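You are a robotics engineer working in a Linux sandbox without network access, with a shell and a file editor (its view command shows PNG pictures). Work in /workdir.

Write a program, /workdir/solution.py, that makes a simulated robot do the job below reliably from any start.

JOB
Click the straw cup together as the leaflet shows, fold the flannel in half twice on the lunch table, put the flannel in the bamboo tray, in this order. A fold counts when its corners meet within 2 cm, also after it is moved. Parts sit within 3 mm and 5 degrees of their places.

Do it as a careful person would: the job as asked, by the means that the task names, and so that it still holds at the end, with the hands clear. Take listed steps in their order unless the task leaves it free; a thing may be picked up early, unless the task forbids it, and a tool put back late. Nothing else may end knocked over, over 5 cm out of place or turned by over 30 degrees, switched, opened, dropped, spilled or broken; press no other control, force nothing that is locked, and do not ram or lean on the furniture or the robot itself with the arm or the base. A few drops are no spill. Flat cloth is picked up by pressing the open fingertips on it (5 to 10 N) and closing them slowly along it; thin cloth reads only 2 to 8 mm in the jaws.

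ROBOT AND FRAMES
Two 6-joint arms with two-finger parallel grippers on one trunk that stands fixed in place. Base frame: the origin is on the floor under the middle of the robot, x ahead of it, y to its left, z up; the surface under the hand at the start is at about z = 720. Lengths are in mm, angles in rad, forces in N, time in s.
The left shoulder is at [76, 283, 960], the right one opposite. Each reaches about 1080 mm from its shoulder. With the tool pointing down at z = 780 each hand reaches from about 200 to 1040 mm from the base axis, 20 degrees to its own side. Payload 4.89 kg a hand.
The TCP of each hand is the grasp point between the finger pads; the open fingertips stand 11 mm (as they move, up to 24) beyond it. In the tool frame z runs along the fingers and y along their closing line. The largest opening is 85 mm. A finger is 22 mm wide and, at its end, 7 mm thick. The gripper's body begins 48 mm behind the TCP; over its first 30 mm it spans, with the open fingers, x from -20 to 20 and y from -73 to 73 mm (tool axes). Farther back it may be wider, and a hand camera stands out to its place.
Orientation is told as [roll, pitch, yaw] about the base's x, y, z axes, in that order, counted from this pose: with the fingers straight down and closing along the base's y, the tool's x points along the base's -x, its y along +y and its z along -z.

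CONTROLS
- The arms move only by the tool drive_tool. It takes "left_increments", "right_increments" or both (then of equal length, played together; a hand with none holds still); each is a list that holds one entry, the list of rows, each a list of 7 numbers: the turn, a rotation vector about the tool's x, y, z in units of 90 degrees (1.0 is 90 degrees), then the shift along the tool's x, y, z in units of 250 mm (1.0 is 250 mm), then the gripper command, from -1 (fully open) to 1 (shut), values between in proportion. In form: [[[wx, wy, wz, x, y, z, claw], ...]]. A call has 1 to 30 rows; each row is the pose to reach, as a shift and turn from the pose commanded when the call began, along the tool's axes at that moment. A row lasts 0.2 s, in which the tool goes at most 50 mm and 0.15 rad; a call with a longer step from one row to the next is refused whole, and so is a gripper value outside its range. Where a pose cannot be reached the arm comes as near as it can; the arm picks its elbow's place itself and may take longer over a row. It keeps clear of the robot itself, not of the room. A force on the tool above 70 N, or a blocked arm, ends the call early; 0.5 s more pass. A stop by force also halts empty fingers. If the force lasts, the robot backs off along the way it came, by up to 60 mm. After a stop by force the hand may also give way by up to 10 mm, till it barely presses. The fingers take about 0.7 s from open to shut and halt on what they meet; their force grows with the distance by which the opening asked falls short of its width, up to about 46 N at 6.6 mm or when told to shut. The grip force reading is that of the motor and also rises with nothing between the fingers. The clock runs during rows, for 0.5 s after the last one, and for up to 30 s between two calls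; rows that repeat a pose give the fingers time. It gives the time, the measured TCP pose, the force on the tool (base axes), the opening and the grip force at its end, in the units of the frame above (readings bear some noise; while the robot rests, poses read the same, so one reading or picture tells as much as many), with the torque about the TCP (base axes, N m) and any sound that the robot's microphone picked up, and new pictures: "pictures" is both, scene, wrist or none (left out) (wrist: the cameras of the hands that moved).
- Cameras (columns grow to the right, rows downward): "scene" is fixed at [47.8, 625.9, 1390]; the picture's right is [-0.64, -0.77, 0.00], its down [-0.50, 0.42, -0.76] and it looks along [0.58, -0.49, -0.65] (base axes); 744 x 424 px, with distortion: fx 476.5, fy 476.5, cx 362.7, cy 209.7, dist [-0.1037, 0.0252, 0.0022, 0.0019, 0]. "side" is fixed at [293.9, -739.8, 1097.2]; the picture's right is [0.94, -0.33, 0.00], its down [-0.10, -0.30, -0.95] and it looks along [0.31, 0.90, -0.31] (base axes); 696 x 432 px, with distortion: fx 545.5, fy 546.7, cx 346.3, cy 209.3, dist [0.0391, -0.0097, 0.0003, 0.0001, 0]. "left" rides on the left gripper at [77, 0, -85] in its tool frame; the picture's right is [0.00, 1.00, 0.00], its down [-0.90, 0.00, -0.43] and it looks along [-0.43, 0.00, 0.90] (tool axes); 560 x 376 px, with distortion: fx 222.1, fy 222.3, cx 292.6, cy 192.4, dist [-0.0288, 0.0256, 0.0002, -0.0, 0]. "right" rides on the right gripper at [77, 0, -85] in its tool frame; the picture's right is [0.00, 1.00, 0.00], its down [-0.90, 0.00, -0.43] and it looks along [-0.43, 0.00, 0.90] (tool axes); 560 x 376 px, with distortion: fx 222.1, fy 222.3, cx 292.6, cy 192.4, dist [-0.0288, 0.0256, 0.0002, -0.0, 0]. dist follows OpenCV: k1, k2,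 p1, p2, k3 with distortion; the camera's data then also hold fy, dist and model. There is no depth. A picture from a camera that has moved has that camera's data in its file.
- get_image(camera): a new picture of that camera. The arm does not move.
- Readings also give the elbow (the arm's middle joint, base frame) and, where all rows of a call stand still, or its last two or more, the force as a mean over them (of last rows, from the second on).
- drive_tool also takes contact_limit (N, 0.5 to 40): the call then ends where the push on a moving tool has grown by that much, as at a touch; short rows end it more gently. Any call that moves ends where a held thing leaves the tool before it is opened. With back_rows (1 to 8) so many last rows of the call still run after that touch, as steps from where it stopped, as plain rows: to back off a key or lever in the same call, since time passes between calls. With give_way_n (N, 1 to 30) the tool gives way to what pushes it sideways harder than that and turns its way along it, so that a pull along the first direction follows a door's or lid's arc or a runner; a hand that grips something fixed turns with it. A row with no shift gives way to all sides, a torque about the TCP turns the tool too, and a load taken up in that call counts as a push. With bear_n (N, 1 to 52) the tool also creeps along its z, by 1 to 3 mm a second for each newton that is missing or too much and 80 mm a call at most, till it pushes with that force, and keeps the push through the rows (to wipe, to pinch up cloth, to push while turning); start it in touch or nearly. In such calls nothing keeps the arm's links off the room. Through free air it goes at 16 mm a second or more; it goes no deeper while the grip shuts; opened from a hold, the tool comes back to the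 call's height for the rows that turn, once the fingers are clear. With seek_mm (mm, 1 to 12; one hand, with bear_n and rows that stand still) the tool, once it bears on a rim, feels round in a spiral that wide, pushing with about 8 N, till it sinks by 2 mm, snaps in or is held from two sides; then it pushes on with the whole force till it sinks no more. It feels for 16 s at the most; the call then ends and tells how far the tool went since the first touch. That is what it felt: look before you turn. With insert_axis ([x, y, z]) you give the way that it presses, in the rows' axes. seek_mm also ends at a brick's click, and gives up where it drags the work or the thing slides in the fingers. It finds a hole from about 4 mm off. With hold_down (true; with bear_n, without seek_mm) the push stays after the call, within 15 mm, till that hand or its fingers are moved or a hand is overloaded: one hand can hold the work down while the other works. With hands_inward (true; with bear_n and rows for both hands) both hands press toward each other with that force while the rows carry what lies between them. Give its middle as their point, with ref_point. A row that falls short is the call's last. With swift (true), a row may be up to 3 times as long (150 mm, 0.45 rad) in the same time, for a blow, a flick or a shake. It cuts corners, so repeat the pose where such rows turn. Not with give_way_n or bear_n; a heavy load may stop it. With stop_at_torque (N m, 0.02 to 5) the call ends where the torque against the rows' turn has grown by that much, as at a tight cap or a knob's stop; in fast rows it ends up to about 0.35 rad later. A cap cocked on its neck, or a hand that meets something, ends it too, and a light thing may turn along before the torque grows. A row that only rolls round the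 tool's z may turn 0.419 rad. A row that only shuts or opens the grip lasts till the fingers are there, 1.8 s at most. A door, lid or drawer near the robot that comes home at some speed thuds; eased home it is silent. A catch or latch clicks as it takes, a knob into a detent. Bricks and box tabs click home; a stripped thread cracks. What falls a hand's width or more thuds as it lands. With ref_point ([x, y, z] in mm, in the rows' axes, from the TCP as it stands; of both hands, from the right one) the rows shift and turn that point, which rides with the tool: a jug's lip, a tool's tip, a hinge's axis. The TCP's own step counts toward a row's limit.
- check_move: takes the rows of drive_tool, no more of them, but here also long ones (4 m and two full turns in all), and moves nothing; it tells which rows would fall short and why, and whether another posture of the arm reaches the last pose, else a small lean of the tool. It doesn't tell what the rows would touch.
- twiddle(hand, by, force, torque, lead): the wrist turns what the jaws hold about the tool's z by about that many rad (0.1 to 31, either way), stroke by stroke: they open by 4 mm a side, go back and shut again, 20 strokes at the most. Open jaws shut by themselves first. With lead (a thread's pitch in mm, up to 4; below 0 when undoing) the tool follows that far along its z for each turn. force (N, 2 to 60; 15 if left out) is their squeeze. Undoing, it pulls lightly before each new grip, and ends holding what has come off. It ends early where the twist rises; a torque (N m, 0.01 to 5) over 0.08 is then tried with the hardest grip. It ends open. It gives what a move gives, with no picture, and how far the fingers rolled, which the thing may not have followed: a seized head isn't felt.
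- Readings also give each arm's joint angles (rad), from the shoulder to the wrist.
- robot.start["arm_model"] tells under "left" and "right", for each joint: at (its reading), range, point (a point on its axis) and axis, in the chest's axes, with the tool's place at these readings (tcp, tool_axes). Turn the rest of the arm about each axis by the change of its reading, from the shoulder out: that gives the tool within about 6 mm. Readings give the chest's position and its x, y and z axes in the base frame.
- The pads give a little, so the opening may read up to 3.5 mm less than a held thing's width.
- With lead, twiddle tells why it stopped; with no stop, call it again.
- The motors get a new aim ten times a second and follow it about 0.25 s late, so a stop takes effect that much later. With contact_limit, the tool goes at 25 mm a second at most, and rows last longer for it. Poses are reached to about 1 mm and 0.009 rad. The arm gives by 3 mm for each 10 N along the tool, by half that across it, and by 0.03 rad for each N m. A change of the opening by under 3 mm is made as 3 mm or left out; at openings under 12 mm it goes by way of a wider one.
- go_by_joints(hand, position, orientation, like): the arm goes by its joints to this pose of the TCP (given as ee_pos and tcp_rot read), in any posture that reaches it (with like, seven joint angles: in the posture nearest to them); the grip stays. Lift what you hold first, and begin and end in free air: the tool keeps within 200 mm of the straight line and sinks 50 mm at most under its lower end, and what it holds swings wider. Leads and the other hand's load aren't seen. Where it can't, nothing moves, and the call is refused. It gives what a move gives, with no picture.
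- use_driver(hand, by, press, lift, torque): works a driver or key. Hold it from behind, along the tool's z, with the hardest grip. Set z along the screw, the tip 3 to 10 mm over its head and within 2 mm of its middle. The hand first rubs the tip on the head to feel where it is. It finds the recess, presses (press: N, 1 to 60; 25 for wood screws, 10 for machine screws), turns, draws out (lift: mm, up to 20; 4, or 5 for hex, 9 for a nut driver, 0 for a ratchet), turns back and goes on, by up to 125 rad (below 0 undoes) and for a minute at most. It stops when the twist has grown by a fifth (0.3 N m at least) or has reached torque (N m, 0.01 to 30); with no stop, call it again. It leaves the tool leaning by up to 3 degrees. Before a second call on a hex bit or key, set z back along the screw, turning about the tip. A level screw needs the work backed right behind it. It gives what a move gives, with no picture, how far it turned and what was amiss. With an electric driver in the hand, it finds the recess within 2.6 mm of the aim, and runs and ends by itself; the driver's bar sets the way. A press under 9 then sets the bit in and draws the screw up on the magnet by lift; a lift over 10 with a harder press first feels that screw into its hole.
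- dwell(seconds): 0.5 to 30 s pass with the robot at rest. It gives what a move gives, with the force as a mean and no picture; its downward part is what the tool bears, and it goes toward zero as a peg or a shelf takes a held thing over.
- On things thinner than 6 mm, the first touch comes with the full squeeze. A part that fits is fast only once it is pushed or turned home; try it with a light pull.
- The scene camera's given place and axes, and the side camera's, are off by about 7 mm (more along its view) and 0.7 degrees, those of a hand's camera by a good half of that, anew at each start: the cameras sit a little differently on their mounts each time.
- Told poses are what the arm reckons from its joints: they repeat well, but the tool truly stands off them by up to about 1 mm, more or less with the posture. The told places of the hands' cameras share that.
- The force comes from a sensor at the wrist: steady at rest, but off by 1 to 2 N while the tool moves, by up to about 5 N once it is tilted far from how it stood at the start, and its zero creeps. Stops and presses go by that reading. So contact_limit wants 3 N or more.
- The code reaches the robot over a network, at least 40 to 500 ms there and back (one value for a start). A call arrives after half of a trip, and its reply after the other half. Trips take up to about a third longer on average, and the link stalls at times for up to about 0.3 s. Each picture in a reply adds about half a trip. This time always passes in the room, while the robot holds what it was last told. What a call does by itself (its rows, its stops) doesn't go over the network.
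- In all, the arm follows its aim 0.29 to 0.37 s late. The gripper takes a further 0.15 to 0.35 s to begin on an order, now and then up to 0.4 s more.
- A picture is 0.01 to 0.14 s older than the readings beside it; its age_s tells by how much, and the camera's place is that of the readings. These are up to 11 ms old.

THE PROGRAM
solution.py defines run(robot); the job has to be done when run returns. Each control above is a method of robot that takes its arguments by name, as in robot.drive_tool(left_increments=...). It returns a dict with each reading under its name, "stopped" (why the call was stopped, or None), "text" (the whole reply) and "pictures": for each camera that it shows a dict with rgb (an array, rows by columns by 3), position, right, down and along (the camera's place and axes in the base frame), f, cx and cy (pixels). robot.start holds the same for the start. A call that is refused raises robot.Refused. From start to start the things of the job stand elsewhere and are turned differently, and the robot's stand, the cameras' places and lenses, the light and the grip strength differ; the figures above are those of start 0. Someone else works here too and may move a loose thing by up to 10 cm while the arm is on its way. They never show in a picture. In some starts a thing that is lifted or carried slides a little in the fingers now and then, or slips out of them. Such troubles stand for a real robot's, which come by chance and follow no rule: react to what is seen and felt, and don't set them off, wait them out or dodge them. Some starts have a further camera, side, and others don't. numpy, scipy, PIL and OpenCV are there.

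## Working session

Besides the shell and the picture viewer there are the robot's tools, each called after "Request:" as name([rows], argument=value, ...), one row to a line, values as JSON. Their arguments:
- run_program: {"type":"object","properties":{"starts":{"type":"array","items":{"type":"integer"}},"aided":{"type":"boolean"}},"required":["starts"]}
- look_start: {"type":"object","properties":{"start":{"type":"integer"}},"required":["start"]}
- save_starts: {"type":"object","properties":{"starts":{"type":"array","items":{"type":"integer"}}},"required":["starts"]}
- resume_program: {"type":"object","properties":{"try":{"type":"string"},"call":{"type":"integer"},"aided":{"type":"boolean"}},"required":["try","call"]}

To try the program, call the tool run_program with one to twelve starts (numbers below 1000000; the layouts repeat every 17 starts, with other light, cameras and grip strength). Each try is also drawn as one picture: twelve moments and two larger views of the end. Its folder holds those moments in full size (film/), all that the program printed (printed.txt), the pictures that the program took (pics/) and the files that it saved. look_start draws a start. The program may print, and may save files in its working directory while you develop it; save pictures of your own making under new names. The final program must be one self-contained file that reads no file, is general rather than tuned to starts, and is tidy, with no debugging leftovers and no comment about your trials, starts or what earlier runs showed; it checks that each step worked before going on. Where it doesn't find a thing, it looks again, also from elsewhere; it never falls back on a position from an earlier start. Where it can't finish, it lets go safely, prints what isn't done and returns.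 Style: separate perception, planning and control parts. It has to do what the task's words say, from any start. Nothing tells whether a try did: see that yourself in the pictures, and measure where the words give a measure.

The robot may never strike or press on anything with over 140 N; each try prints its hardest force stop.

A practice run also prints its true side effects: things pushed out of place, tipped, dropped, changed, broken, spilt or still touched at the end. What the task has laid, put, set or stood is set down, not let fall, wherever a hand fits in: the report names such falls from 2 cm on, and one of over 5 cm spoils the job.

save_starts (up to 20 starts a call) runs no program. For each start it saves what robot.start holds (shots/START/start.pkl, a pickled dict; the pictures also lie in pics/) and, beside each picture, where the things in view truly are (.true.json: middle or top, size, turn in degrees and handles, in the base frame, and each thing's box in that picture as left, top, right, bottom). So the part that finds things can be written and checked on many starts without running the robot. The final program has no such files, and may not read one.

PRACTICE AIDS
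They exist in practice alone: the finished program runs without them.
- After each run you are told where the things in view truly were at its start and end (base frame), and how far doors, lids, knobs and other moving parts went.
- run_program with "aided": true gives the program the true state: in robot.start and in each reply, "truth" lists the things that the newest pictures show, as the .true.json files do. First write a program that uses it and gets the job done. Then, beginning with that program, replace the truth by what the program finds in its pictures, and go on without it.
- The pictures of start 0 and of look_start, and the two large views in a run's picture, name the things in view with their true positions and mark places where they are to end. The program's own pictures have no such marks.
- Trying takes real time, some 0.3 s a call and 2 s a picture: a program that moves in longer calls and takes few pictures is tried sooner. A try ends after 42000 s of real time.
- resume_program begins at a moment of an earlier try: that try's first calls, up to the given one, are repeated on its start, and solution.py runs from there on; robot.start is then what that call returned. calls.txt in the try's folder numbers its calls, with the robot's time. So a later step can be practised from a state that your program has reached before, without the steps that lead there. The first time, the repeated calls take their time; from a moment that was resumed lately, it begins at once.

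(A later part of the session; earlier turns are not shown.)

```bash
cd /workdir; cat src/i_flannel.py src/j_run.py
```

```text
# ---------------------------------------------------------------------------
# The job: the flannel
# ---------------------------------------------------------------------------

class FlannelJob:
    """Both hands spread the flannel and fold it once; the left one folds it again and takes it to the tray."""

    def __init__(self, rig, scene):
        self.rig, self.scene, self.left, self.right = rig, scene, rig.left, rig.right
        self.sides = {rig.left: 1, rig.right: -1}
        self.patch = None           # the flannel as last seen
        self.laid = False           # once it has been, its near hem is the one that hung free
        self.open_corner = None     # where its four corners lie once it is folded

    def spot(self, ahead, aside=0.0, z=0.0):
        """A place counted from the table's edge and the middle of the free strip."""
        return np.array([self.scene.edge + ahead, self.scene.cloth_line + aside, z])

    def park(self, arm):
        side = self.sides[arm]
        if side * (arm.aim.place[1] - self.scene.cloth_line) < 290 or arm.aim.place[2] < TRAVEL_LEVEL:
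            arm.go(*arm.over_to(Way(self.spot(200, side * 320, 250), pointing_down(0), WIDE_OPEN)))

    def look_down(self, arm, place, height):
        self.park(self.right if arm is self.left else self.left)
        return arm.look(*arm.over_to(camera_on(place, height, arm.base), 150))

    def observe(self, arm, near, level=3.0, height=420.0):
        """Find the whole flannel, from above; level is how high its outline lies."""
        for shift in (0, 0, 0, 200 * Y, -400 * Y):
            patch = find_flannel(self.look_down(arm, near + shift, height), self.scene.edge, level)
            if patch and patch.whole:
                self.patch = patch
                return patch
            near, height = patch.centre if patch else near + shift, min(height + 35, 470)
        raise Trouble('the flannel is not to be seen as a whole')

    def feel_heights(self, arm, pinch):
        """Touch down with one fingertip after the other; gives the heights of the inner and the outer one."""
        def touch(inner, outer):
            start = replace(pinch, lean=30).pose(inner, outer, pinch.opening)
            arm.go(start, step=10)
            if not arm.touch(start.place - 35 * Z, 3.5, step=3):
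                raise Trouble('the fingers met nothing where the flannel should be')
            return np.array([inner, outer]) + arm.tcp[2] - start.place[2]

        if not pinch.lean:
            return touch(16, 16)
        inner, _ = touch(pinch.thickness + 14, 22)
        _, outer = touch(inner + 14, min(inner - pinch.thickness, 5) + 6)
        return inner, outer

    def pinch(self, pinches, force=10.0):
        """Set the open fingers on the cloth and close them along it; gives the height of the cloth's top."""
        drive = self.rig.drive
        drive({arm: arm.over_to(p.pose(p.thickness + 30, 38, p.opening)._replace(opening=p.opening), 130)
               for arm, p in pinches.items()})
        heights = {arm: self.feel_heights(arm, p) for arm, p in pinches.items()}
        drive({arm: pinches[arm].closing(inner - GIVE * force - PIN * bool(pinches[arm].lean), outer - GIVE * force)
               for arm, (inner, outer) in heights.items()}, hold=1, lenient=True)
        drive({arm: [Way(arm.aim.place + 15 * Z)] for arm in pinches}, step=10)
        self.check_hold(*pinches)
        return max(inner for inner, _ in heights.values())

    @staticmethod
    def check_hold(*arms):
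        if min(arm.gap for arm in arms) < .6:
            raise Trouble('the flannel is not between the fingers')

    def release(self, arms, opening):
        """Open the fingers where they are, and draw them back out of the cloth."""
        self.rig.drive({arm: [Way(arm.aim.place + i * Z, None, opening) for i in range(4)]
                        + [Way(arm.aim.place - 30 * arm.aim.axes[:, 2] + 5 * Z),
                           Way(arm.aim.place - 30 * arm.aim.axes[:, 2] + 60 * Z, pointing_down(arm.yaw))]
                        for arm in arms})

    def slide(self, start, goal, spin=0.0):
        """Push the cloth over the table under the open fingertips."""
        arm = self.left
        arm.go(*arm.over_to(Way(at(start, 75), pointing_down(70), WIDE_OPEN)))
        if not arm.touch(at(start, 8), 4):
            raise Trouble('the fingers met nothing where the flannel should be')
        z = arm.tcp[2] - 1.5
        arm.go(Way(at(start, z)), Way(at(goal, z), pointing_down(70 + spin)), Way(at(goal, z + 4)), step=20)
        arm.shift(50 * Z)

    def corners_to_lift(self):
        """Two neighbouring corners, the right one first, after bringing them within reach of both hands."""
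        goal = self.spot(180, -15)
        for remaining in (2, 1, 0):
            pairs = self.patch.corner_pairs(-X if self.laid else X)
            if not pairs:
                raise Trouble('the flannel shows no two corners')
            right, left = sorted(pairs[0], key=lambda tip: tip.place[1])
            askew = heading(left.place - right.place) - 90
            if not remaining or abs(askew) < 50 and distance(self.patch.centre, goal) < 90:
                return right, left
            self.slide(self.patch.centre, goal, np.clip(-askew, -45, 45))
            self.observe(self.left, goal + 25 * X, height=360)

    def lay_out(self):
        """Lift the flannel by two corners, let it hang out and draw it flat onto the table."""
        drive = self.rig.drive
        tips = self.corners_to_lift()
        self.park(self.left)
        for arm in (self.right, self.left):
            self.pinch({arm: corner_pinch(tips, self.patch.centre, self.sides[arm], arm.base)}, 9)
        drive({arm: [Way(at(arm.aim.place, 160), pointing_down(arm.yaw)),
                     Way(self.spot(155, side * 95, 350), pointing_down(-70 * side))]
               for arm, side in self.sides.items()}, step=35)
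        drive({arm: [Way(self.spot(155, side * 165, 350))] for arm, side in self.sides.items()},
              step=3, contact_limit=3)
        self.check_hold(*self.sides)
        drive({arm: laying_ways(self.scene, arm.tcp[1] - 3 * side, side) for arm, side in self.sides.items()}, step=28)
        self.release(self.sides, 30)
        self.laid = True

    def spread(self):
        self.observe(self.left, self.patch.centre if self.patch else self.spot(250, 140))
        self.lay_out()
        patch = self.observe(self.right, self.spot(245))
        if patch.area < .92 * CLOTH_SIDE ** 2 or np.abs(patch.sides() - CLOTH_SIDE).max() > 25:
            raise Trouble('the flannel does not lie flat')

    def turn_over(self, folds):
        """Carry out the hands' parts in a fold."""
        self.pinch({arm: fold.pinch for arm, fold in folds.items()}, 11)
        self.rig.drive({arm: fold.over for arm, fold in folds.items()}, step=20)
        self.check_hold(*folds)
        self.rig.drive({arm: fold.out for arm, fold in folds.items()}, step=20)

    def fold_once(self):
        """Carry the far hem over onto the near one."""
        corners = self.patch.corners()
        self.turn_over({arm: first_fold(corners, side) for arm, side in self.sides.items()})
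        near, right, far, left = self.observe(self.right, self.spot(165), 7, 330).sides()
        if max(abs(near - CLOTH_SIDE), abs(far - CLOTH_SIDE)) > 30 or max(abs(right - 138), abs(left - 138)) > 32:
            raise Trouble('the halves of the flannel do not lie on each other')

    def fold_again(self):
        """Carry the strip's right end over onto its left end."""
        corners = self.patch.corners()
        self.park(self.right)
        self.turn_over({self.left: second_fold(corners)})
        self.open_corner = corners[0]
        packet = self.observe(self.left, (corners[0] + corners[2]) / 2 + 70 * Y, 12, 300)
        if np.abs(packet.sides() - 152).max() > 30:
            raise Trouble('the quarters of the flannel do not lie on each other')

    def fold(self):
        persist(self.rig, self.spread, 4)
        self.fold_once()
        self.fold_again()

    def find_tray(self):
        near = self.spot(235, 350, TRAY_RIM)
        for shift, height in ((0, 400), (-60 * X, 440), (80 * Y + 60 * X, 440)):
            view = self.look_down(self.left, near + shift, height)
            tray = find_rectangle([view], (TRAY_SIDE,) * 2, near, 180)
            if tray:
                return tray
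        raise Trouble('the tray is nowhere to be seen')

    def put_in_tray(self):
        """Draw the packet by its open corner, so that the layers cannot shift there, into the tray."""
        arm = self.left
        tray = self.find_tray()
        for _ in range(3):
            packet = self.observe(arm, self.patch.centre, 12, 300)
            if lies_in(packet, tray):
                return
            scoop = corner_scoop(packet, self.open_corner)
            top = self.pinch({arm: scoop}) - 1.5
            drag, out, self.open_corner = drag_to_tray(scoop, top, packet.centre, tray)
            arm.look(scoop.leaning(at(scoop.spot, top + 25), CARRYING_LEAN, 16), step=10)
            arm.go(*drag, step=22)
            arm.go(*out, step=20)
            self.patch.centre = at(tray.centre, 0)
            tray = self.find_tray()
        raise Trouble('the flannel does not come to lie in the tray')


# ---------------------------------------------------------------------------
# The whole job
# ---------------------------------------------------------------------------

def run(robot):
    rig, scene = Rig(robot), Scene()
    lookout = Lookout(rig, scene)
    cup, flannel = CupJob(rig, scene, lookout), FlannelJob(rig, scene)
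    steps = (('find the things', lookout.survey, 2, True),
             ('clear the holder out of the way', cup.clear_the_strip, 1, True),
             ('click the cup together', cup.assemble, 1, False),
             ('fold the flannel twice', flannel.fold, 2, True),
             ('put the flannel in the tray', flannel.put_in_tray, 2, True))
    rig.left.go(*rig.left.over_to(Way(np.array([560.0, 330, 335]), pointing_down(0), WIDE_OPEN)), lenient=True)
    for index, (name, step, tries, needed_later) in enumerate(steps):
        try:
            persist(rig, step, tries)
        except Trouble as trouble:
            print(f'Not done: {name} ({trouble}).')
            if needed_later:
                for later in steps[index + 1:]:
                    print(f'Not done: {later[0]}.')
                return
```

```bash
cd /workdir; cat src/d_table.py src/g_control.py
```

```text
# ---------------------------------------------------------------------------
# Perception: table, board, tray and flannel
# ---------------------------------------------------------------------------

Rectangle = namedtuple('Rectangle', 'centre heading corners')
Tip = namedtuple('Tip', 'place inward fault')


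def seen_from_above(view, image, centre, size, step, angle=0):
    """The image laid out on the level of centre (rows along angle), where it is valid, and the places."""
    rows, columns = (np.arange(-s / 2, s / 2 + step / 2, step) for s in size)
    places = centre + rows[:, None, None] * towards(angle) + columns[None, :, None] * towards(angle + 90)
    pixels = view.project(places).astype(np.float32)
    laid_out = cv2.remap(image.astype(np.float32), pixels, None, cv2.INTER_LINEAR)
    valid = cv2.remap(view.clear.astype(np.float32), pixels, None, cv2.INTER_LINEAR) > .99
    return laid_out, valid, places


def find_table_edge(view):
    """x of the table's near edge, where the dark floor meets the light top; or None."""
    light, valid, places = seen_from_above(view, view.value, at((400, view.eye[1]), 0), (500, 700), 1)
    rows = np.flatnonzero(valid.mean(1) > .5)
    if len(rows) < 120:
        return None
    profile = np.array([np.percentile(light[r][valid[r]], 65) for r in rows])
    rise = np.convolve(profile, np.r_[np.ones(50), np.full(6, 9), np.full(6, -9), -np.ones(50)] / 104, 'valid')
    return float(places[rows[np.argmax(rise) + 56], 0, 0]) if rise.max() > .15 else None


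def find_rectangle(views, sides, near, spread):
    """The rectangle with these sides whose edges show best within spread of a place; or None."""
    step, best, best_score = 2.5, None, .42
    half = np.round(np.array(sides) / 2 / step).astype(int)
    size = [2 * spread + 1.2 * max(sides)] * 2
    for angle in np.arange(0, 90 if sides[0] == sides[1] else 180, 2.5):
        strength, seen = np.zeros(2, object), 0
        for view in views:
            tone, valid, places = seen_from_above(view, np.log(view.rgb.mean(2) + .05), near, size, step, angle)
            valid = cv2.erode(valid.astype(np.float32), np.ones((5, 5)))
            slopes = [np.abs(cv2.Sobel(tone, cv2.CV_32F, k, 1 - k)) / 8 for k in (0, 1)]
            for k in (0, 1):
                strength[k] = strength[k] + np.clip((slopes[k] - slopes[1 - k]) / .05, 0, 1) * valid
            seen = seen + valid
        scores = []
        for k in (0, 1):
            box = (int(1.7 * half[1 - k]) | 1, 3)[::1 - 2 * k]
            line = cv2.blur(strength[k], box) / np.maximum(cv2.blur(seen, box), .35)
            scores += [np.roll(line, s * half[k], k) for s in (1, -1)]
        score = np.sqrt(np.clip(scores, 0, 1)).mean(0) ** 2 * (np.linalg.norm(places - near, axis=-1) < spread)
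        if score.max() > best_score:
            centre = places.reshape(-1, 3)[np.argmax(score)]
            corners = [centre + a * sides[0] / 2 * towards(angle) + b * sides[1] / 2 * towards(angle + 90)
                       for a, b in ((1, 1), (-1, 1), (-1, -1), (1, -1))]
            best, best_score = Rectangle(centre, float(angle), np.array(corners)), score.max()
    return best


class Patch:
    """The flannel's outline as seen from above."""

    def __init__(self, border, whole):
        self.border, self.whole = border, whole
        flat = border[:, :2].astype(np.float32)
        moments = cv2.moments(flat)
        self.area = moments['m00']
        self.centre = np.array([moments['m10'] / self.area, moments['m01'] / self.area, 0])
        self.heading = wrap(cv2.minAreaRect(flat)[2], 90)

    def corners(self):
        """Near left, near right, far right and far left corner, from lines through its four sides."""
        tips = [self.border[np.argmax(self.border @ towards(self.heading + a))] for a in (135, -135, -45, 45)]
        lines = []
        for a, b in zip(tips, np.roll(tips, -1, 0)):
            length, way = distance(a, b), unit(b - a)
            along, off = (self.border - a) @ way, (self.border - a) @ np.cross(Z, way)
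            on_side = (along > .08 * length) & (along < .92 * length) & (np.abs(off) < 35)
            if on_side.sum() < 10:
                return np.array(tips)
            dx, dy, x, y = cv2.fitLine(self.border[on_side, :2].astype(np.float32), cv2.DIST_L1, 0, .01, .01).ravel()
            lines.append((dy, -dx, dx * y - dy * x))
        crossings = np.cross(np.roll(lines, 1, 0), lines)
        return crossings / (crossings[:, 2:] + 1e-12) * [1, 1, 0]

    def sides(self):
        """Lengths of the near, right, far and left side."""
        corners = self.corners()
        return np.linalg.norm(np.roll(corners, -1, 0) - corners, axis=1)

    def raggedness(self):
        """How far the outline strays from its four straight sides."""
        corners = self.corners()
        polygon = corners[:, :2].astype(np.float32)
        strays = [abs(cv2.pointPolygonTest(polygon, (float(x), float(y)), True)) for x, y, _ in self.border[::4]]
        return max(max(strays), max(np.linalg.norm(self.border - c, axis=1).min() for c in corners))

    def tips(self, arm_length=40):
        """Pointed places of the outline; a true corner has little fault: straight arms, nearly square."""
        count = len(self.border)
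        k = int(arm_length * count / np.linalg.norm(np.diff(self.border, axis=0), axis=1).sum())
        before, after = (unit(np.roll(self.border, shift, 0) - self.border) for shift in (k, -k))
        inward = unit(before + after)
        opening = np.degrees(np.arccos((before * after).sum(1).clip(-1, 1)))
        polygon, found = self.border[:, :2].astype(np.float32), []
        for i in np.argsort(opening)[:(opening < 135).sum()]:
            probe = self.border[i] + 8 * inward[i]
            if (cv2.pointPolygonTest(polygon, (float(probe[0]), float(probe[1])), False) > 0
                    and all(distance(self.border[i], t.place) > 45 for t in found)):
                bend = sum(np.std((self.border[(i + sign * np.arange(k)) % count] - self.border[i])
                                  @ np.cross(Z, way[i])) for sign, way in ((-1, before), (1, after)))
                found.append(Tip(self.border[i], inward[i], 8 * bend + max(0, abs(opening[i] - 82) - 15)))
        return found

    def hem_length(self, a, b):
        """The shorter way round the outline's hull between two places."""
        hull = cv2.convexHull(self.border[:, :2].astype(np.float32))[:, 0]
        walked = np.r_[0, np.cumsum(np.linalg.norm(np.roll(hull, -1, 0) - hull, axis=1))]
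        start, end = (walked[np.argmin(np.linalg.norm(hull - p[:2], axis=1))] for p in (a, b))
        return abs(wrap(end - start, walked[-1]))

    def corner_pairs(self, side):
        """Pairs of tips, those first that may be the two ends of one hem and lie toward a side."""
        def doubt(pair):
            surplus = self.hem_length(pair[0].place, pair[1].place) - CLOTH_SIDE
            return max(2 * surplus, -.25 * surplus) + sum(t.fault - .1 * t.place @ side for t in pair)

        return sorted((pair for pair in combinations(self.tips(), 2)
                       if distance(pair[0].place, pair[1].place) > 90), key=doubt)


def find_flannel(view, table_edge, level=3.0):
    """The largest patch in the flannel's colour on the table; or None."""
    smooth = cv2.GaussianBlur(view.rgb, (0, 0), .7)
    yellow = (1 - smooth[..., 2] / np.maximum(smooth[..., 1], .02)) * ((view.hue > 15) & (view.hue < 68))
    laid_out, valid, places = seen_from_above(view, yellow * (view.value > .25),
                                              at((table_edge + 225, view.eye[1]), level), (490, 1100), 1)
    core = cv2.erode(((laid_out > .44) & valid).astype(np.uint8), np.ones((15, 15))) > 0
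    if core.sum() < 2500:
        return None
    threshold = (np.median(laid_out[core]) + np.median(laid_out[valid & (laid_out < .4) & (laid_out > .05)])) / 2
    mask = cv2.morphologyEx(((laid_out > threshold) & valid).astype(np.uint8), cv2.MORPH_OPEN,
                            cv2.getStructuringElement(cv2.MORPH_ELLIPSE, (7, 7)))
    borders = cv2.findContours(mask, cv2.RETR_EXTERNAL, cv2.CHAIN_APPROX_NONE)[0]
    columns, rows = max(borders, key=cv2.contourArea)[:, 0].T
    at_limit = cv2.erode(valid.astype(np.uint8), np.ones((7, 7)))[rows, columns] == 0
    return Patch(places[rows, columns] * [1, 1, 0], whole=at_limit.sum() < 10)


# ---------------------------------------------------------------------------
# Control
# ---------------------------------------------------------------------------

class Arm:
    """One arm: its readings, the pose last commanded, and its simple moves."""

    def __init__(self, rig, side):
        self.rig, self.side, self.camera = rig, side, Camera()
        self.base = at(rig.robot.start['arm_model'][side]['point'][0], 0)
        self.aim = Way(self.tcp, self.tool_axes, WIDE_OPEN)

    def reading(self, name):
        return np.array(self.rig.readings[f'{self.side}_{name}'], float)

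    @property
    def tcp(self):
        return self.reading('ee_pos') - self.rig.table_height * Z

    @property
    def tool_axes(self):
        return Rotation.from_euler('xyz', self.reading('tcp_rot')).as_matrix() @ pointing_down(0)

    @property
    def gap(self):
        return float(self.reading('finger_gap'))

    @property
    def force(self):
        return self.reading('contact_force')

    @property
    def laden(self):
        return self.gap > 1.5 and self.reading('grip_force') > 4

    @property
    def yaw(self):
        return attitude(self.aim.axes, heading(self.aim.place - self.base))[1]

    def take_pose_as_aim(self):
        self.aim = Way(self.tcp, self.tool_axes, self.aim.opening)

    def row(self, way):
        turning = Rotation.from_matrix(self.aim.axes.T @ way.axes).as_rotvec() / (np.pi / 2)
        shift = (way.place - self.aim.place) @ self.aim.axes / 250
        return [float(v) for v in (*turning, *shift, np.clip(1 - 2 * way.opening / WIDE_OPEN, -1, 1))]

    def between(self, start, end, count):
        """Poses from one to another, turning the way that the wrist's last joint allows."""
        (lean, yaw), (last_lean, last_yaw) = (attitude(w.axes, heading(w.place - self.base)) for w in (start, end))
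        return [Way(start.place + t * (end.place - start.place),
                    Rotation.from_rotvec(lean + t * (last_lean - lean)).as_matrix()
                    @ pointing_down(yaw + t * (last_yaw - yaw)), end.opening)
                for t in np.arange(1, count + 1) / count]

    def rows_needed(self, start, end, step):
        axes = [start.axes] + [way.axes for way in self.between(start, end, 6)]
        turning = 6 * max(Rotation.from_matrix(a.T @ b).magnitude() for a, b in zip(axes, axes[1:]))
        return max(1, int(np.ceil(max(np.linalg.norm(end.place - start.place) / step, turning / .135))))

    def can_reach(self, *ways):
        rows, start = [], self.aim
        for way in ways:
            way = way._replace(opening=self.aim.opening)
            rows += [self.row(w) for w in self.between(start, way, 4)]
            start = way
        return 'short' not in self.rig.robot.check_move(**{f'{self.side}_increments': [rows]})['text']

    def go(self, *ways, **options):
        return self.rig.drive({self: ways}, **options)

    def look(self, *ways, **options):
        """Move, come to rest and take a picture."""
        self.go(*(ways or [Way()]), hold=2, pictures='wrist', **options)
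        return View(self.rig.pictures[self.side], self.camera, self.rig.table_height,
                    self.tcp, self.tool_axes, self.gap)

    def risen(self, level):
        return within_reach(self.aim._replace(place=at(self.aim.place, max(level, self.aim.place[2]))), self.base)

    def over_to(self, way, level=TRAVEL_LEVEL):
        """The ways that rise to a level, cross, and come down to a pose, or as near to it as the arm reaches."""
        level = max(level, min(self.aim.place[2], way.place[2]))
        above = way._replace(place=at(way.place, max(level, way.place[2])))
        return [self.risen(level), within_reach(above, self.base), within_reach(way, self.base)]

    def shift(self, by, **options):
        return self.go(Way(self.aim.place + by), **options)

    def touch(self, place, force, step=4):
        """Move toward a place; tells whether something was met on the way."""
        return self.go(Way(place), step=step, contact_limit=force)

    def centre(self, point, target):
        """Bring a point of the tool frame exactly above a target."""
        for _ in range(3):
            error = (target - self.tcp - self.tool_axes @ point) * [1, 1, 0]
            if np.linalg.norm(error) < .25:
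                break
            self.shift(error, hold=1)

    def press(self, force, resting, until):
        """Push down, by steps, till the force has grown this much or a condition holds; then ease off."""
        start = self.tcp[2]
        for share in (.5, .8, 1, 1, 1):
            missing = share * force - (self.force[2] - resting)
            if until() or start - self.tcp[2] > 9 or (share == 1 and missing < 2):
                break
            self.shift(-GIVE * abs(self.aim.axes[2, 2]).clip(.5) * max(missing, 2) * Z, step=3, hold=1)
        for _ in range(3):
            if self.force[2] - resting > 4:
                self.shift(GIVE * (self.force[2] - resting) * Z)

    def tap_for_hole(self, rim):
        """Set a long part down at ever more places around, where dragging its tip would only swing it.

        rim is the hand's level when the tip meets the rim.
        """
        middle = self.aim.place
        around = [radius * towards(angle) for radius, count in ((1.8, 6), (3.6, 12)) for angle in np.arange(count) * 360 / count]
        for offset in [0 * X] + around:
            self.go(Way(at(self.aim.place, rim + 4)), Way(at(middle + offset, rim + 4)), hold=1)
            if not self.touch(at(middle + offset, rim - 10), 3.5, step=1.5):
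                return

    def feel_for_hole(self):
        self.go(Way(), hold=2, bear_n=12, seek_mm=4, insert_axis=[float(v) for v in -Z @ self.aim.axes])
        self.shift(Z * GIVE * max(self.force[2], 0))
        self.take_pose_as_aim()

    def let_go(self):
        """Set down whatever the fingers hold, open them and rise."""
        if self.aim.opening == WIDE_OPEN and self.tcp[2] > TRAVEL_LEVEL:
            return
        self.take_pose_as_aim()
        if self.laden:
            self.touch(at(self.aim.place, 28), 5)
        self.go(Way(opening=min(self.gap + 24, WIDE_OPEN)), hold=2, lenient=True)
        self.go(self.risen(TRAVEL_LEVEL), step=25, lenient=True)


class Rig:
    """The robot: plays ways as rows, for one arm or both together."""

    def __init__(self, robot):
        self.robot, self.readings, self.pictures = robot, robot.start, {}
        self.table_height, self.clicks = TABLE_HEIGHT, 0
        self.left, self.right = Arm(self, 'left'), Arm(self, 'right')

    def set_table_level(self, z):
        self.table_height += z
        for arm in (self.left, self.right):
            arm.aim = arm.aim._replace(place=arm.aim.place - z * Z)

    def drive(self, paths, step=45, hold=0, pictures=None, lenient=False, **options):
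        """Tells whether the move was stopped; a stop that the options do not ask for is a Trouble."""
        poses = {arm: [arm.aim] for arm in paths}
        for ways in zip(*paths.values()):
            ends = {arm: Way(*(old if new is None else new for old, new in zip(poses[arm][-1], way)))
                    for arm, way in zip(paths, ways)}
            count = max(arm.rows_needed(poses[arm][-1], ends[arm], step) for arm in paths)
            for arm in paths:
                poses[arm] += arm.between(poses[arm][-1], ends[arm], count)
        poses = {arm: rows[1:] + rows[-1:] * hold for arm, rows in poses.items()}
        while any(poses.values()):
            count = min(self._rows_for_a_call(arm, rows) for arm, rows in poses.items())
            wanted = {'pictures': pictures} if pictures and all(len(rows) == count for rows in poses.values()) else {}
            stopped = self._play({arm: rows[:count] for arm, rows in poses.items()}, lenient, **options, **wanted)
            loosened = re.search(r'row (\d+).*left the tool', str(stopped))
            if loosened:        # whether the hold is lost is told by the opening, after the move
                return self.drive({arm: rows[max(int(loosened[1]) - 1, 0):] for arm, rows in poses.items()},
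                                  step, 0, pictures, lenient, **options)
            if stopped and not (options or lenient):
                raise Trouble(f'a move was stopped: {stopped}')
            if stopped:
                return True
            poses = {arm: rows[count:] for arm, rows in poses.items()}
        return False

    @staticmethod
    def _rows_for_a_call(arm, rows):
        turned = [Rotation.from_matrix(arm.aim.axes.T @ way.axes).magnitude() for way in rows[:30]]
        return next((i for i, angle in enumerate(turned) if angle > 2.9), len(turned))

    def _play(self, poses, lenient, **options):
        rows = {f'{arm.side}_increments': [[arm.row(way) for way in ways]] for arm, ways in poses.items()}
        try:
            reply = self.robot.drive_tool(**rows, **options)
        except self.robot.Refused as refusal:
            raise Trouble(f'a move was refused: {refusal}') from refusal
        self.readings, self.pictures = reply, reply.get('pictures', {})
        self.clicks += any(sound in str(reply.get('heard', '')) for sound in ('snap', 'click'))
        for arm, ways in poses.items():
            arm.aim = ways[-1]
        short = [arm for arm in poses if f'{arm.side} hand out of reach' in reply['text']]
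        for arm in poses:
            adrift = np.linalg.norm(arm.force) < 2.5 and np.linalg.norm(arm.tcp - arm.aim.place) > 2
            if reply['stopped'] or short or adrift:
                arm.take_pose_as_aim()
        if short and not lenient:
            raise Trouble(f'the {short[0].side} hand does not reach')
        return reply['stopped'] or bool(short)


def persist(rig, step, tries, recover=None):
    """Run a step till it ends without a Trouble; after each one the hands let go, and recover prepares the next try."""
    for attempt in range(tries):
        try:
            if attempt and recover:
                recover()
            return step()
        except Trouble:
            for arm in (rig.left, rig.right):
                arm.let_go()
            if attempt == tries - 1:
                raise
```

```bash
cd /workdir; cat src/b_view.py; cat tmp/fs3.py tmp/fs2.py tmp/var.py tmp/build.py
```

```text
# ---------------------------------------------------------------------------
# Perception: pictures
# ---------------------------------------------------------------------------

class Camera:
    """What has been learnt about a hand camera."""

    def __init__(self):
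        self.mount = np.zeros(6)    # shift (mm) and turn (rad) from the told place, in its own axes
        self.gains = None           # colour balance that gives the table a set tone


class View:
    """A hand camera's picture without lens distortion, with the hand's pose at that time."""

    def __init__(self, shot, camera, table_height, tcp, tool_axes, gap):
        self.camera, self.tcp, self.tool_axes, self.gap = camera, tcp, tool_axes, gap
        self.told_eye = np.array(shot['position'], float) - table_height * Z
        u, _, vt = np.linalg.svd(np.column_stack([shot['right'], shot['down'], shot['along']]))
        self.told_axes = u @ vt
        self.focal = np.array([shot['f'], shot.get('fy', shot['f'])], float)
        self.centre = np.array([shot['cx'], shot['cy']], float)
        raw = np.asarray(shot['rgb'])[..., :3].astype(np.float32)
        self.size = np.array(raw.shape[1::-1])
        matrix = np.array([[self.focal[0], 0, self.centre[0]], [0, self.focal[1], self.centre[1]], [0, 0, 1]])
        maps = cv2.initUndistortRectifyMap(matrix, np.array(shot.get('dist', np.zeros(5)), float), None,
                                           matrix, tuple(int(n) for n in self.size), cv2.CV_32FC1)
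        raw = cv2.remap(raw, *maps, cv2.INTER_CUBIC, borderMode=cv2.BORDER_REPLICATE).clip(0, 255)
        inside = np.all([(m >= 1) & (m <= n - 2) for m, n in zip(maps, self.size)], 0)
        self.clear = inside & ~self._hand_mask()
        if camera.gains is None:
            camera.gains = table_balance(raw[self.clear])
        self.burnt = raw.max(2) > 250
        self.rgb = raw * camera.gains
        self.rgb /= np.percentile(self.rgb[self.clear].max(1), 75)
        hsv = cv2.cvtColor(cv2.GaussianBlur(self.rgb, (0, 0), .6), cv2.COLOR_RGB2HSV)
        self.hue, self.saturation, self.value = cv2.split(hsv)
        self._masks = {}

    def pose(self, mount=None):
        mount = self.camera.mount if mount is None else mount
        return (self.told_eye + self.told_axes @ mount[:3],
                self.told_axes @ Rotation.from_rotvec(mount[3:]).as_matrix())

    @property
    def eye(self):
        return self.pose()[0]

    def project(self, points, mount=None):
        eye, axes = self.pose(mount)
        local = (np.asarray(points, float) - eye) @ axes
        return local[..., :2] / np.maximum(local[..., 2:], 1) * self.focal + self.centre

    def on_level(self, pixels, z):
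        """Where the rays of these pixels meet the level z."""
        eye, axes = self.pose()
        flat = (np.asarray(pixels, float) - self.centre) / self.focal
        rays = np.concatenate([flat, np.ones_like(flat[..., :1])], -1) @ axes.T
        return eye + rays * (z - eye[2]) / np.minimum(rays[..., 2:], -1e-3)

    def sample(self, image, pixels):
        return map_coordinates(image.astype(np.float32, copy=False), [pixels[..., 1], pixels[..., 0]], order=1)

    def _hand_mask(self):
        mask = np.zeros(self.size[::-1], np.uint8)
        for corners in box_corners(hand_boxes(self.gap)[2:]):
            pixels = self.project(self.tcp + corners @ self.tool_axes.T)
            cv2.fillConvexPoly(mask, cv2.convexHull(pixels.clip(-3000, 3000).astype(np.int32)), 1)
        return cv2.dilate(mask, np.ones((9, 9), np.uint8)) > 0

    def behind_hand(self, points, margin=1.5):
        """Which points the fingers hide."""
        start = (points - self.tcp) @ self.tool_axes
        way = (self.eye - self.tcp) @ self.tool_axes - start
        way = np.where(np.abs(way) < 1e-6, 1e-6, way)
        boxes = hand_boxes(self.gap)[2:, :, None]
        a, b = (boxes[:, 0] - margin - start) / way, (boxes[:, 1] + margin - start) / way
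        enter, leave = np.minimum(a, b).max(2), np.maximum(a, b).min(2)
        return ((enter < leave) & (leave > 0) & (enter < 1)).any(0)

    def mask(self, kind):
        """The pixels in a part's colour."""
        if kind.name not in self._masks:
            found = np.any([((self.hue - low) % 360 <= high - low) & (self.saturation >= pale) & (self.saturation <= full)
                            for low, high, pale, full in kind.colours], 0)
            self._masks[kind.name] = (found & (self.value > .1)).astype(np.float32)
        return self._masks[kind.name]


def table_balance(pixels):
    """Channel gains from a picture that mostly shows the light wooden table."""
    brightness = pixels.sum(1)
    light = pixels[brightness > np.percentile(brightness, 45)]
    unburnt = light[light.max(1) < 250]
    tone = np.median(unburnt if len(unburnt) > 2000 else light, 0)
    return (np.array([1, .87, .64]) / tone).astype(np.float32)


import sys,glob,re,numpy as np
for b in sys.argv[1:]:
  for d in sorted(glob.glob(f'/workdir/runs/{b}_start*')):
    L=open(d+'/log.txt').read().split('\n'); stage=None; idx=None
    for i,l in enumerate(L):
        m=re.match(r'>> (spread|fold_once|fold_again|put_in_tray)',l)
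        if m: stage=m[1]
        if l.startswith('   CLOTH'):
            C=np.array(eval(re.search(r'\[\[.*?\]\]',l)[0]))
            if stage=='spread':
                c0=C.mean(0); idx=[int(np.argmax((C-c0)@v)) for v in ([1,1,0],[1,-1,0],[-1,-1,0],[-1,1,0])]
                if int(b)<23: idx=idx[::-1]
            if 'seen' in l: last=C; obs=L[i-1]
            if 'lifted' in l:
                o=[idx[3],idx[0],idx[1],idx[2]]
                tcp=np.array(eval(re.search(r'> (\[.*?\])',L[i-1])[1])); gap=re.search(r' g([\d.]+)/',L[i-1])[1]
                yaw=float(re.search(r' y(-?\d+)',L[i-1])[1]); out=np.array([np.cos(np.radians(yaw+90)),np.sin(np.radians(yaw+90))])
                seen=np.array(eval(re.search(r'corners (\[\[.*\]\])',obs)[1])); sc=seen[np.argmin(np.linalg.norm(seen-last[:,:2].mean(0),axis=1))]
                side=np.array([out[1],-out[0]])
                nxt=next((x for x in L[i:] if 'CLOTH seen' in x),'max ?')
                print(d[-11:],'gap',gap,'depth rel seen',((last[o,:2]-sc)@out).round().astype(int),'side',((last[o,:2]-sc)@side).round().astype(int),'above tips',(C[o,2]-tcp[2]+24).round().astype(int),'side',((C[o,:2]-tcp[:2])@side).round().astype(int),'max',round(max(np.hypot(*(a-c)[:2]) for a in last for c in last)),'>',nxt.split('max ')[1]); break
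import sys,glob,re,numpy as np
for d in sorted(glob.glob(f'/workdir/runs/{sys.argv[1]}_start*')):
    L=open(d+'/log.txt').read().split('\n'); out=[]; stage=None; prev=''; var=''
    for l in L:
        if l.startswith('VAR'): var=re.sub(r"[{}' ]|FIRST_FOLD_|CORNER_","",l[4:])
        m=re.match(r'>> (spread|fold_once|fold_again|put_in_tray)',l)
        if m: stage=m[1]; out.append('\n   '+stage[:6]+':'); first=True
        if not stage: continue
        if l.startswith('<< feel'): out.append('f'+'/'.join(f'{float(x):.0f}' for x in re.findall(r'-?\d+\.\d+',l)))
        if l.startswith('<< pinch'): out.append('g'+re.search(r' g([\d.]+)/',prev)[1])
        if l.startswith('!! ') and not l.startswith('!! pinch'): out.append('!!'+l.split(':')[-1][-22:])
        if re.match(r'   [\d.]+ [lr] n',l): prev=l
        if l.startswith('<< observe'): obs=l
        if l.startswith('   CLOTH seen'):
            C=np.array(eval(re.search(r'\[\[.*?\]\]',l)[0])); top=re.search(r'top ([\d.]+)',l)[1]; op=re.search(r'open ([\d.]+)',l)[1]
            sides=re.search(r'sides (\[.*?\]) rag (\d+)',obs); s=str([int(x) for x in eval(sides[1])]).replace(' ','')+'r'+sides[2]
            if stage=='spread':
                c0=C.mean(0); idx=[int(np.argmax((C-c0)@d)) for d in ([1,1,0],[1,-1,0],[-1,-1,0],[-1,1,0])]
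                if int(sys.argv[1])<23: idx=idx[::-1]
            else: C=C[idx]
            if stage=='spread': out.append(f'({op} t{top[:-2]}'+(f' {s}' if float(op)>.8 else '')+')')
            elif stage=='fold_once': out.append(f'g{C[3,0]-C[0,0]:.0f},{C[2,0]-C[1,0]:.0f} s{C[0,1]-C[3,1]:.0f},{C[1,1]-C[2,1]:.0f} t{top[:-2]} {s}')
            elif stage=='put_in_tray' and first: first=False
            else:
                c=np.array(eval(re.search(r' c (\[.*?\])',l)[1])); n=C[:,:2].mean(0)-c; a=np.arctan2(n[1],n[0])-np.radians(135)
                D=(C[[0,1,2],:2]-C[3,:2])@np.array([[np.cos(a),-np.sin(a)],[np.sin(a),np.cos(a)]])*[-1,1]
                out.append(f"MAX {l.split('max ')[1]} {str(D.round().astype(int).tolist()).replace(' ','')} z{str(C[[3,0,1,2],2].astype(int).tolist()).replace(' ','')} t{top[:-2]} {s}")
    print(d.split('/')[-1],var,' '.join(out))
_ORDER = [0,2,3,5,6,7,11,12,13,14,15,16]
_CAP = 360
def _variant(k):
    i = _ORDER.index(k) if k in _ORDER else 0
    V = dict(zip(('FIRST_FOLD_OVERSHOOT', 'FIRST_FOLD_SHEAR'), [(0, 8), (6, 8), (0, 0)][i % 3]))
    globals().update(V); log('VAR', k, V)
_look = Arm.look
def _look2(s, *a, **k):
    v = _look(s, *a, **k)
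    if s.side == 'left' and s.gap < 20: _cloth('lifted')
    return v
Arm.look = _look2
import glob,sys
src=''.join(open(f).read() for f in sorted(glob.glob('/workdir/src/[a-y]_*.py')))
for extra in sys.argv[1:]: src+=open(f'/workdir/tmp/{extra}.py').read()
open('/workdir/solution.py','w').write(src); compile(src,'solution.py','exec'); print(len(src.split('\n')),'lines')
```

```bash
cd /workdir; python3 tmp/fs2.py 023; python3 tmp/fs3.py 023; ls runs | tail -14; ls runs/023_start68/pics
```

```text
023_start68 0OVERSHOOT:0,SHEAR:8 
   spread: (0.38 t55) (0.42 t50) f5/0 g3.6 f4/-0 g6.0 (1.0 t12 [293,298,296,298]r9) 
   fold_o: f4/-1 f5/0 g4.3 g4,8 s-5,14 t30 [294,148,303,148]r8 
   fold_a: f7/-0 g6.7 MAX 9 [[5,-3],[2,1],[2,-8]] z[3,7,12,25] t30 [147,142,139,147]r7 
   put_in: f13/-1 g10.8 MAX 13 [[6,0],[2,6],[7,-7]] z[8,13,17,36] t36 [144,145,146,149]r9
023_start70 2OVERSHOOT:6,SHEAR:8 
   spread: (0.35 t54) (0.38 t51) f10/0 g3.6 f3/-1 g5.2 (1.0 t12 [295,299,293,297]r8) 
   fold_o: f3/-1 f4/0 g5.2 g-49,-43 s4,7 t31 [298,144,300,139]r11 
   fold_a: f10/-1 g8.0 MAX 60 [[-53,21],[-51,19],[-3,-12]] z[3,13,23,15] t39 [145,138,136,130]r7 
   put_in: f18/-1 g14.4 MAX 67 [[-57,23],[-48,20],[-3,-17]] z[8,19,32,21] t44 [144,141,119,153]r10
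023_start71 3OVERSHOOT:0,SHEAR:0 
   spread: (0.38 t55) (0.42 t50) f5/0 g3.5 f4/-0 g7.2 (1.0 t11 [296,298,296,297]r8) 
   fold_o: f4/0 f5/0 g4.9 g7,-1 s-12,0 t17 [292,146,301,149]r4 
   fold_a: f7/-0 g9.3 MAX 25 [[6,-10],[2,3],[12,-20]] z[3,7,14,29] t34 [162,156,145,154]r9 
   put_in: f13/-1 g9.6 MAX 30 [[3,-2],[-7,7],[15,-14]] z[8,13,16,28] t37 [154,152,156,161]r18
023_start73 5OVERSHOOT:0,SHEAR:8 
   spread: (0.36 t55) (0.41 t51) f4/-0 g3.8 f4/-1 g6.7 (1.0 t11 [294,297,297,297]r10) 
   fold_o: f4/-0 f4/-0 g4.5 g-6,5 s3,13 t29 [298,145,302,146]r6 
   fold_a: f6/-0 g6.4 MAX 15 [[-6,4],[1,1],[2,-9]] z[3,9,12,23] t31 [156,149,147,153]r9 
   put_in: f13/-1 g8.3 MAX 21 [[0,18],[11,12],[16,5]] z[8,15,14,28] t32 [148,154,160,169]r14
023_start74 6OVERSHOOT:6,SHEAR:8 
   spread: (0.37 t55) (0.42 t50) f4/-0 g3.7 f4/-0 g6.5 (0.98 t10 [294,297,295,295]r9) 
   fold_o: f4/-0 f4/-0 g4.3 g-5,10 s0,13 t19 [294,149,299,143]r10 
   fold_a: f7/-0 g6.5 MAX 12 [[-6,4],[3,-4],[-3,-5]] z[3,7,14,31] t32 [144,149,145,149]r5 
   put_in: f13/-1 g10.8 MAX 13 [[-4,7],[4,-3],[7,-1]] z[8,11,19,32] t37 [153,150,150,150]r8
023_start75 7OVERSHOOT:0,SHEAR:0 
   spread: (0.34 t56) (0.36 t53) f10/-0 g4.9 f3/-1 g7.3 (0.84 t30 [279,269,242,302]r41) !!nnel does not lie flat 
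   spread: (0.84 t30 [277,269,242,299]r42) (0.74 t30) (0.69 t32) f4/-1 g6.3 f4/4 g8.4 (0.96 t45 [296,298,299,296]r36) 
   fold_o: f4/4 f5/-0 g6.3 !!!! CAP
023_start79 11OVERSHOOT:0,SHEAR:8 
   spread: (0.38 t55) (0.39 t52) f4/-0 g4.1 f4/-0 g6.3 (0.99 t10 [294,297,295,297]r9) 
   fold_o: f4/-0 f4/-0 g4.8 g-8,8 s3,12 t18 [295,149,302,144]r7 
   fold_a: f7/-0 g7.0 MAX 13 [[-8,3],[-2,-7],[-5,-10]] z[3,8,15,25] t35 [148,142,144,143]r9 
   put_in: f13/-1 g11.1 MAX 19 [[-9,11],[1,-5],[2,-5]] z[8,8,18,30] t39 [153,149,151,144]r13
023_start80 12OVERSHOOT:6,SHEAR:8 
   spread: (0.37 t55) (0.4 t51) f4/0 g4.0 f3/-1 g5.1 (1.0 t13 [292,296,299,299]r10) 
   fold_o: f4/-0 f4/-0 g4.5 g8,6 s-11,11 t30 [292,149,299,146]r6 
   fold_a: f7/-1 g7.2 MAX 21 [[8,-9],[4,-3],[11,-17]] z[3,8,10,24] t31 [155,149,143,155]r12 
   put_in: f14/-1 g9.1 !!!! CAP
023_start81 13OVERSHOOT:0,SHEAR:0 
   spread: (0.38 t55) (0.42 t51) f4/-1 g3.6 f4/-0 g6.0 (0.98 t10 [294,296,294,296]r7) 
   fold_o: f4/0 f3/-1 g4.4 g22,6 s-12,4 t20 [291,147,300,145]r9 
   fold_a: f7/-0 g9.6 MAX 32 [[25,-9],[20,9],[29,-14]] z[3,3,8,24] t36 [153,143,142,148]r10 
   put_in: f13/-1 g9.1 MAX 41 [[31,-3],[17,13],[40,-9]] z[8,8,8,22] t40 [141,148,162,161]r23
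023_start82 14OVERSHOOT:0,SHEAR:8 
   spread: (0.36 t55) (0.38 t49) f4/-1 g4.0 f4/-1 g5.6 (1.0 t11 [295,298,297,290]r9) 
   fold_o: f4/-1 f4/-1 g4.4 g-1,4 s-2,10 t22 [298,143,301,148]r7 
   fold_a: f7/-1 g6.8 MAX 13 [[0,0],[4,1],[6,-11]] z[3,9,14,22] t29 [152,144,143,151]r11 
   put_in: f13/-1 g8.8 MAX 63 [[42,33],[49,33],[61,19]] z[8,8,11,16] t41 [144,144,152,165]r15
023_start83 15OVERSHOOT:6,SHEAR:8 
   spread: (0.36 t55) (0.4 t51) f4/-1 g4.0 f3/-1 g5.2 (1.0 t12 [295,298,296,293]r11) 
   fold_o: f4/-0 f4/-1 g4.5 g13,16 s-4,11 t22 [294,149,305,151]r9 
   fold_a: f7/-1 g6.8 MAX 13 [[12,0],[10,-2],[0,-5]] z[3,5,12,27] t40 [142,148,147,144]r8 
   put_in: f13/-1 g10.5 MAX 19 [[11,1],[16,-10],[11,-8]] z[8,9,15,34] t41 [146,149,156,145]r12
023_start84 16OVERSHOOT:0,SHEAR:0 
   spread: (0.38 t55) (0.42 t50) f4/-1 g3.6 f4/-0 g6.4 (0.99 t12 [296,298,297,295]r11) 
   fold_o: f5/1 f4/-1 g4.4 g0,6 s-9,7 t18 [291,149,305,144]r5 
   fold_a: f8/0 g8.4 MAX 16 [[0,-6],[-4,1],[0,-15]] z[3,9,13,26] t31 [151,147,143,143]r6 
   put_in: f14/-1 g11.2 MAX 15 [[-3,-4],[-10,2],[-6,-12]] z[8,14,17,30] t33 [141,147,151,154]r9
023_start68 gap 10.3 depth rel seen [ -6  -4  -4 -10] side [ 0 -6 -1 -7] above tips [ 1  7 12 55] side [ 0 -5  0 -4] max 9 > 13
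023_start70 gap 14.0 depth rel seen [  5 -31 -29  -3] side [-12  33  30 -20] above tips [ 4 19 32 67] side [-11  35  26 -29] max 60 > 67
023_start71 gap 8.7 depth rel seen [-11 -14  -8 -17] side [  2  -9   3 -20] above tips [ 0  8 16 52] side [  0 -10   3 -17] max 25 > 30
023_start73 gap 7.7 depth rel seen [-15 -16 -13 -20] side [ 5 12  5 -3] above tips [ 0 14 18 46] side [ 5 14  2 -6] max 15 > 21
023_start74 gap 10.5 depth rel seen [-1 -3 -2 -7] side [ 0  7 -5 -1] above tips [ 4  8 13 60] side [ 1  9 -3 -5] max 12 > 13
023_start79 gap 10.7 depth rel seen [ 5  1 -1 -6] side [-2  6 -6 -6] above tips [ 5  7 27 58] side [-1  6 -7 -5] max 13 > 19
023_start80 gap 8.8 depth rel seen [-16 -16 -15 -20] side [  5  -7   0 -15] above tips [ 6  9 15 42] side [  5  -7   1 -13] max 21 > ?
023_start81 gap 8.8 depth rel seen [-24 -12  -3 -13] side [  5 -18  -1 -24] above tips [ 2  6  6 56] side [  4 -22  -1 -22] max 32 > 41
023_start82 gap 7.6 depth rel seen [-11 -11  -8 -15] side [  0   0  -2 -12] above tips [-1  8 15 47] side [  0   0  -3 -20] max 13 > 63
023_start83 gap 10.0 depth rel seen [ -7   1  -2 -11] side [11  2  3  7] above tips [ 0 12 24 54] side [10  4  1  0] max 13 > 19
023_start84 gap 10.4 depth rel seen [ -1  -5  -3 -12] side [ -2  -6   1 -12] above tips [ 2  7 12 50] side [ -2  -6   2 -15] max 16 > 15
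021_start66
022_start0
023_start68
023_start70
023_start71
023_start73
023_start74
023_start75
023_start79
023_start80
023_start81
023_start82
023_start83
023_start84
000_left.json
000_left.png
000_right.json
000_right.png
000_scene.json
000_scene.png
000_side.json
000_side.png
002_right.json
002_right.png
003_right.json
003_right.png
008_right.json
008_right.png
010_right.json
010_right.png
011_right.json
011_right.png
013_right.json
013_right.png
015_right.json
015_right.png
016_right.json
016_right.png
020_right.json
020_right.png
029_right.json
029_right.png
030_right.json
030_right.png
031_right.json
031_right.png
034_left.json
034_left.png
041_left.json
041_left.png
043_left.json
043_left.png
069_right.json
069_right.png
070_right.json
070_right.png
089_right.json
089_right.png
102_left.json
102_left.png
104_left.json
104_left.png
105_left.json
105_left.png
114_left.json
114_left.png
118_left.json
118_left.png
119_left.json
119_left.png
```

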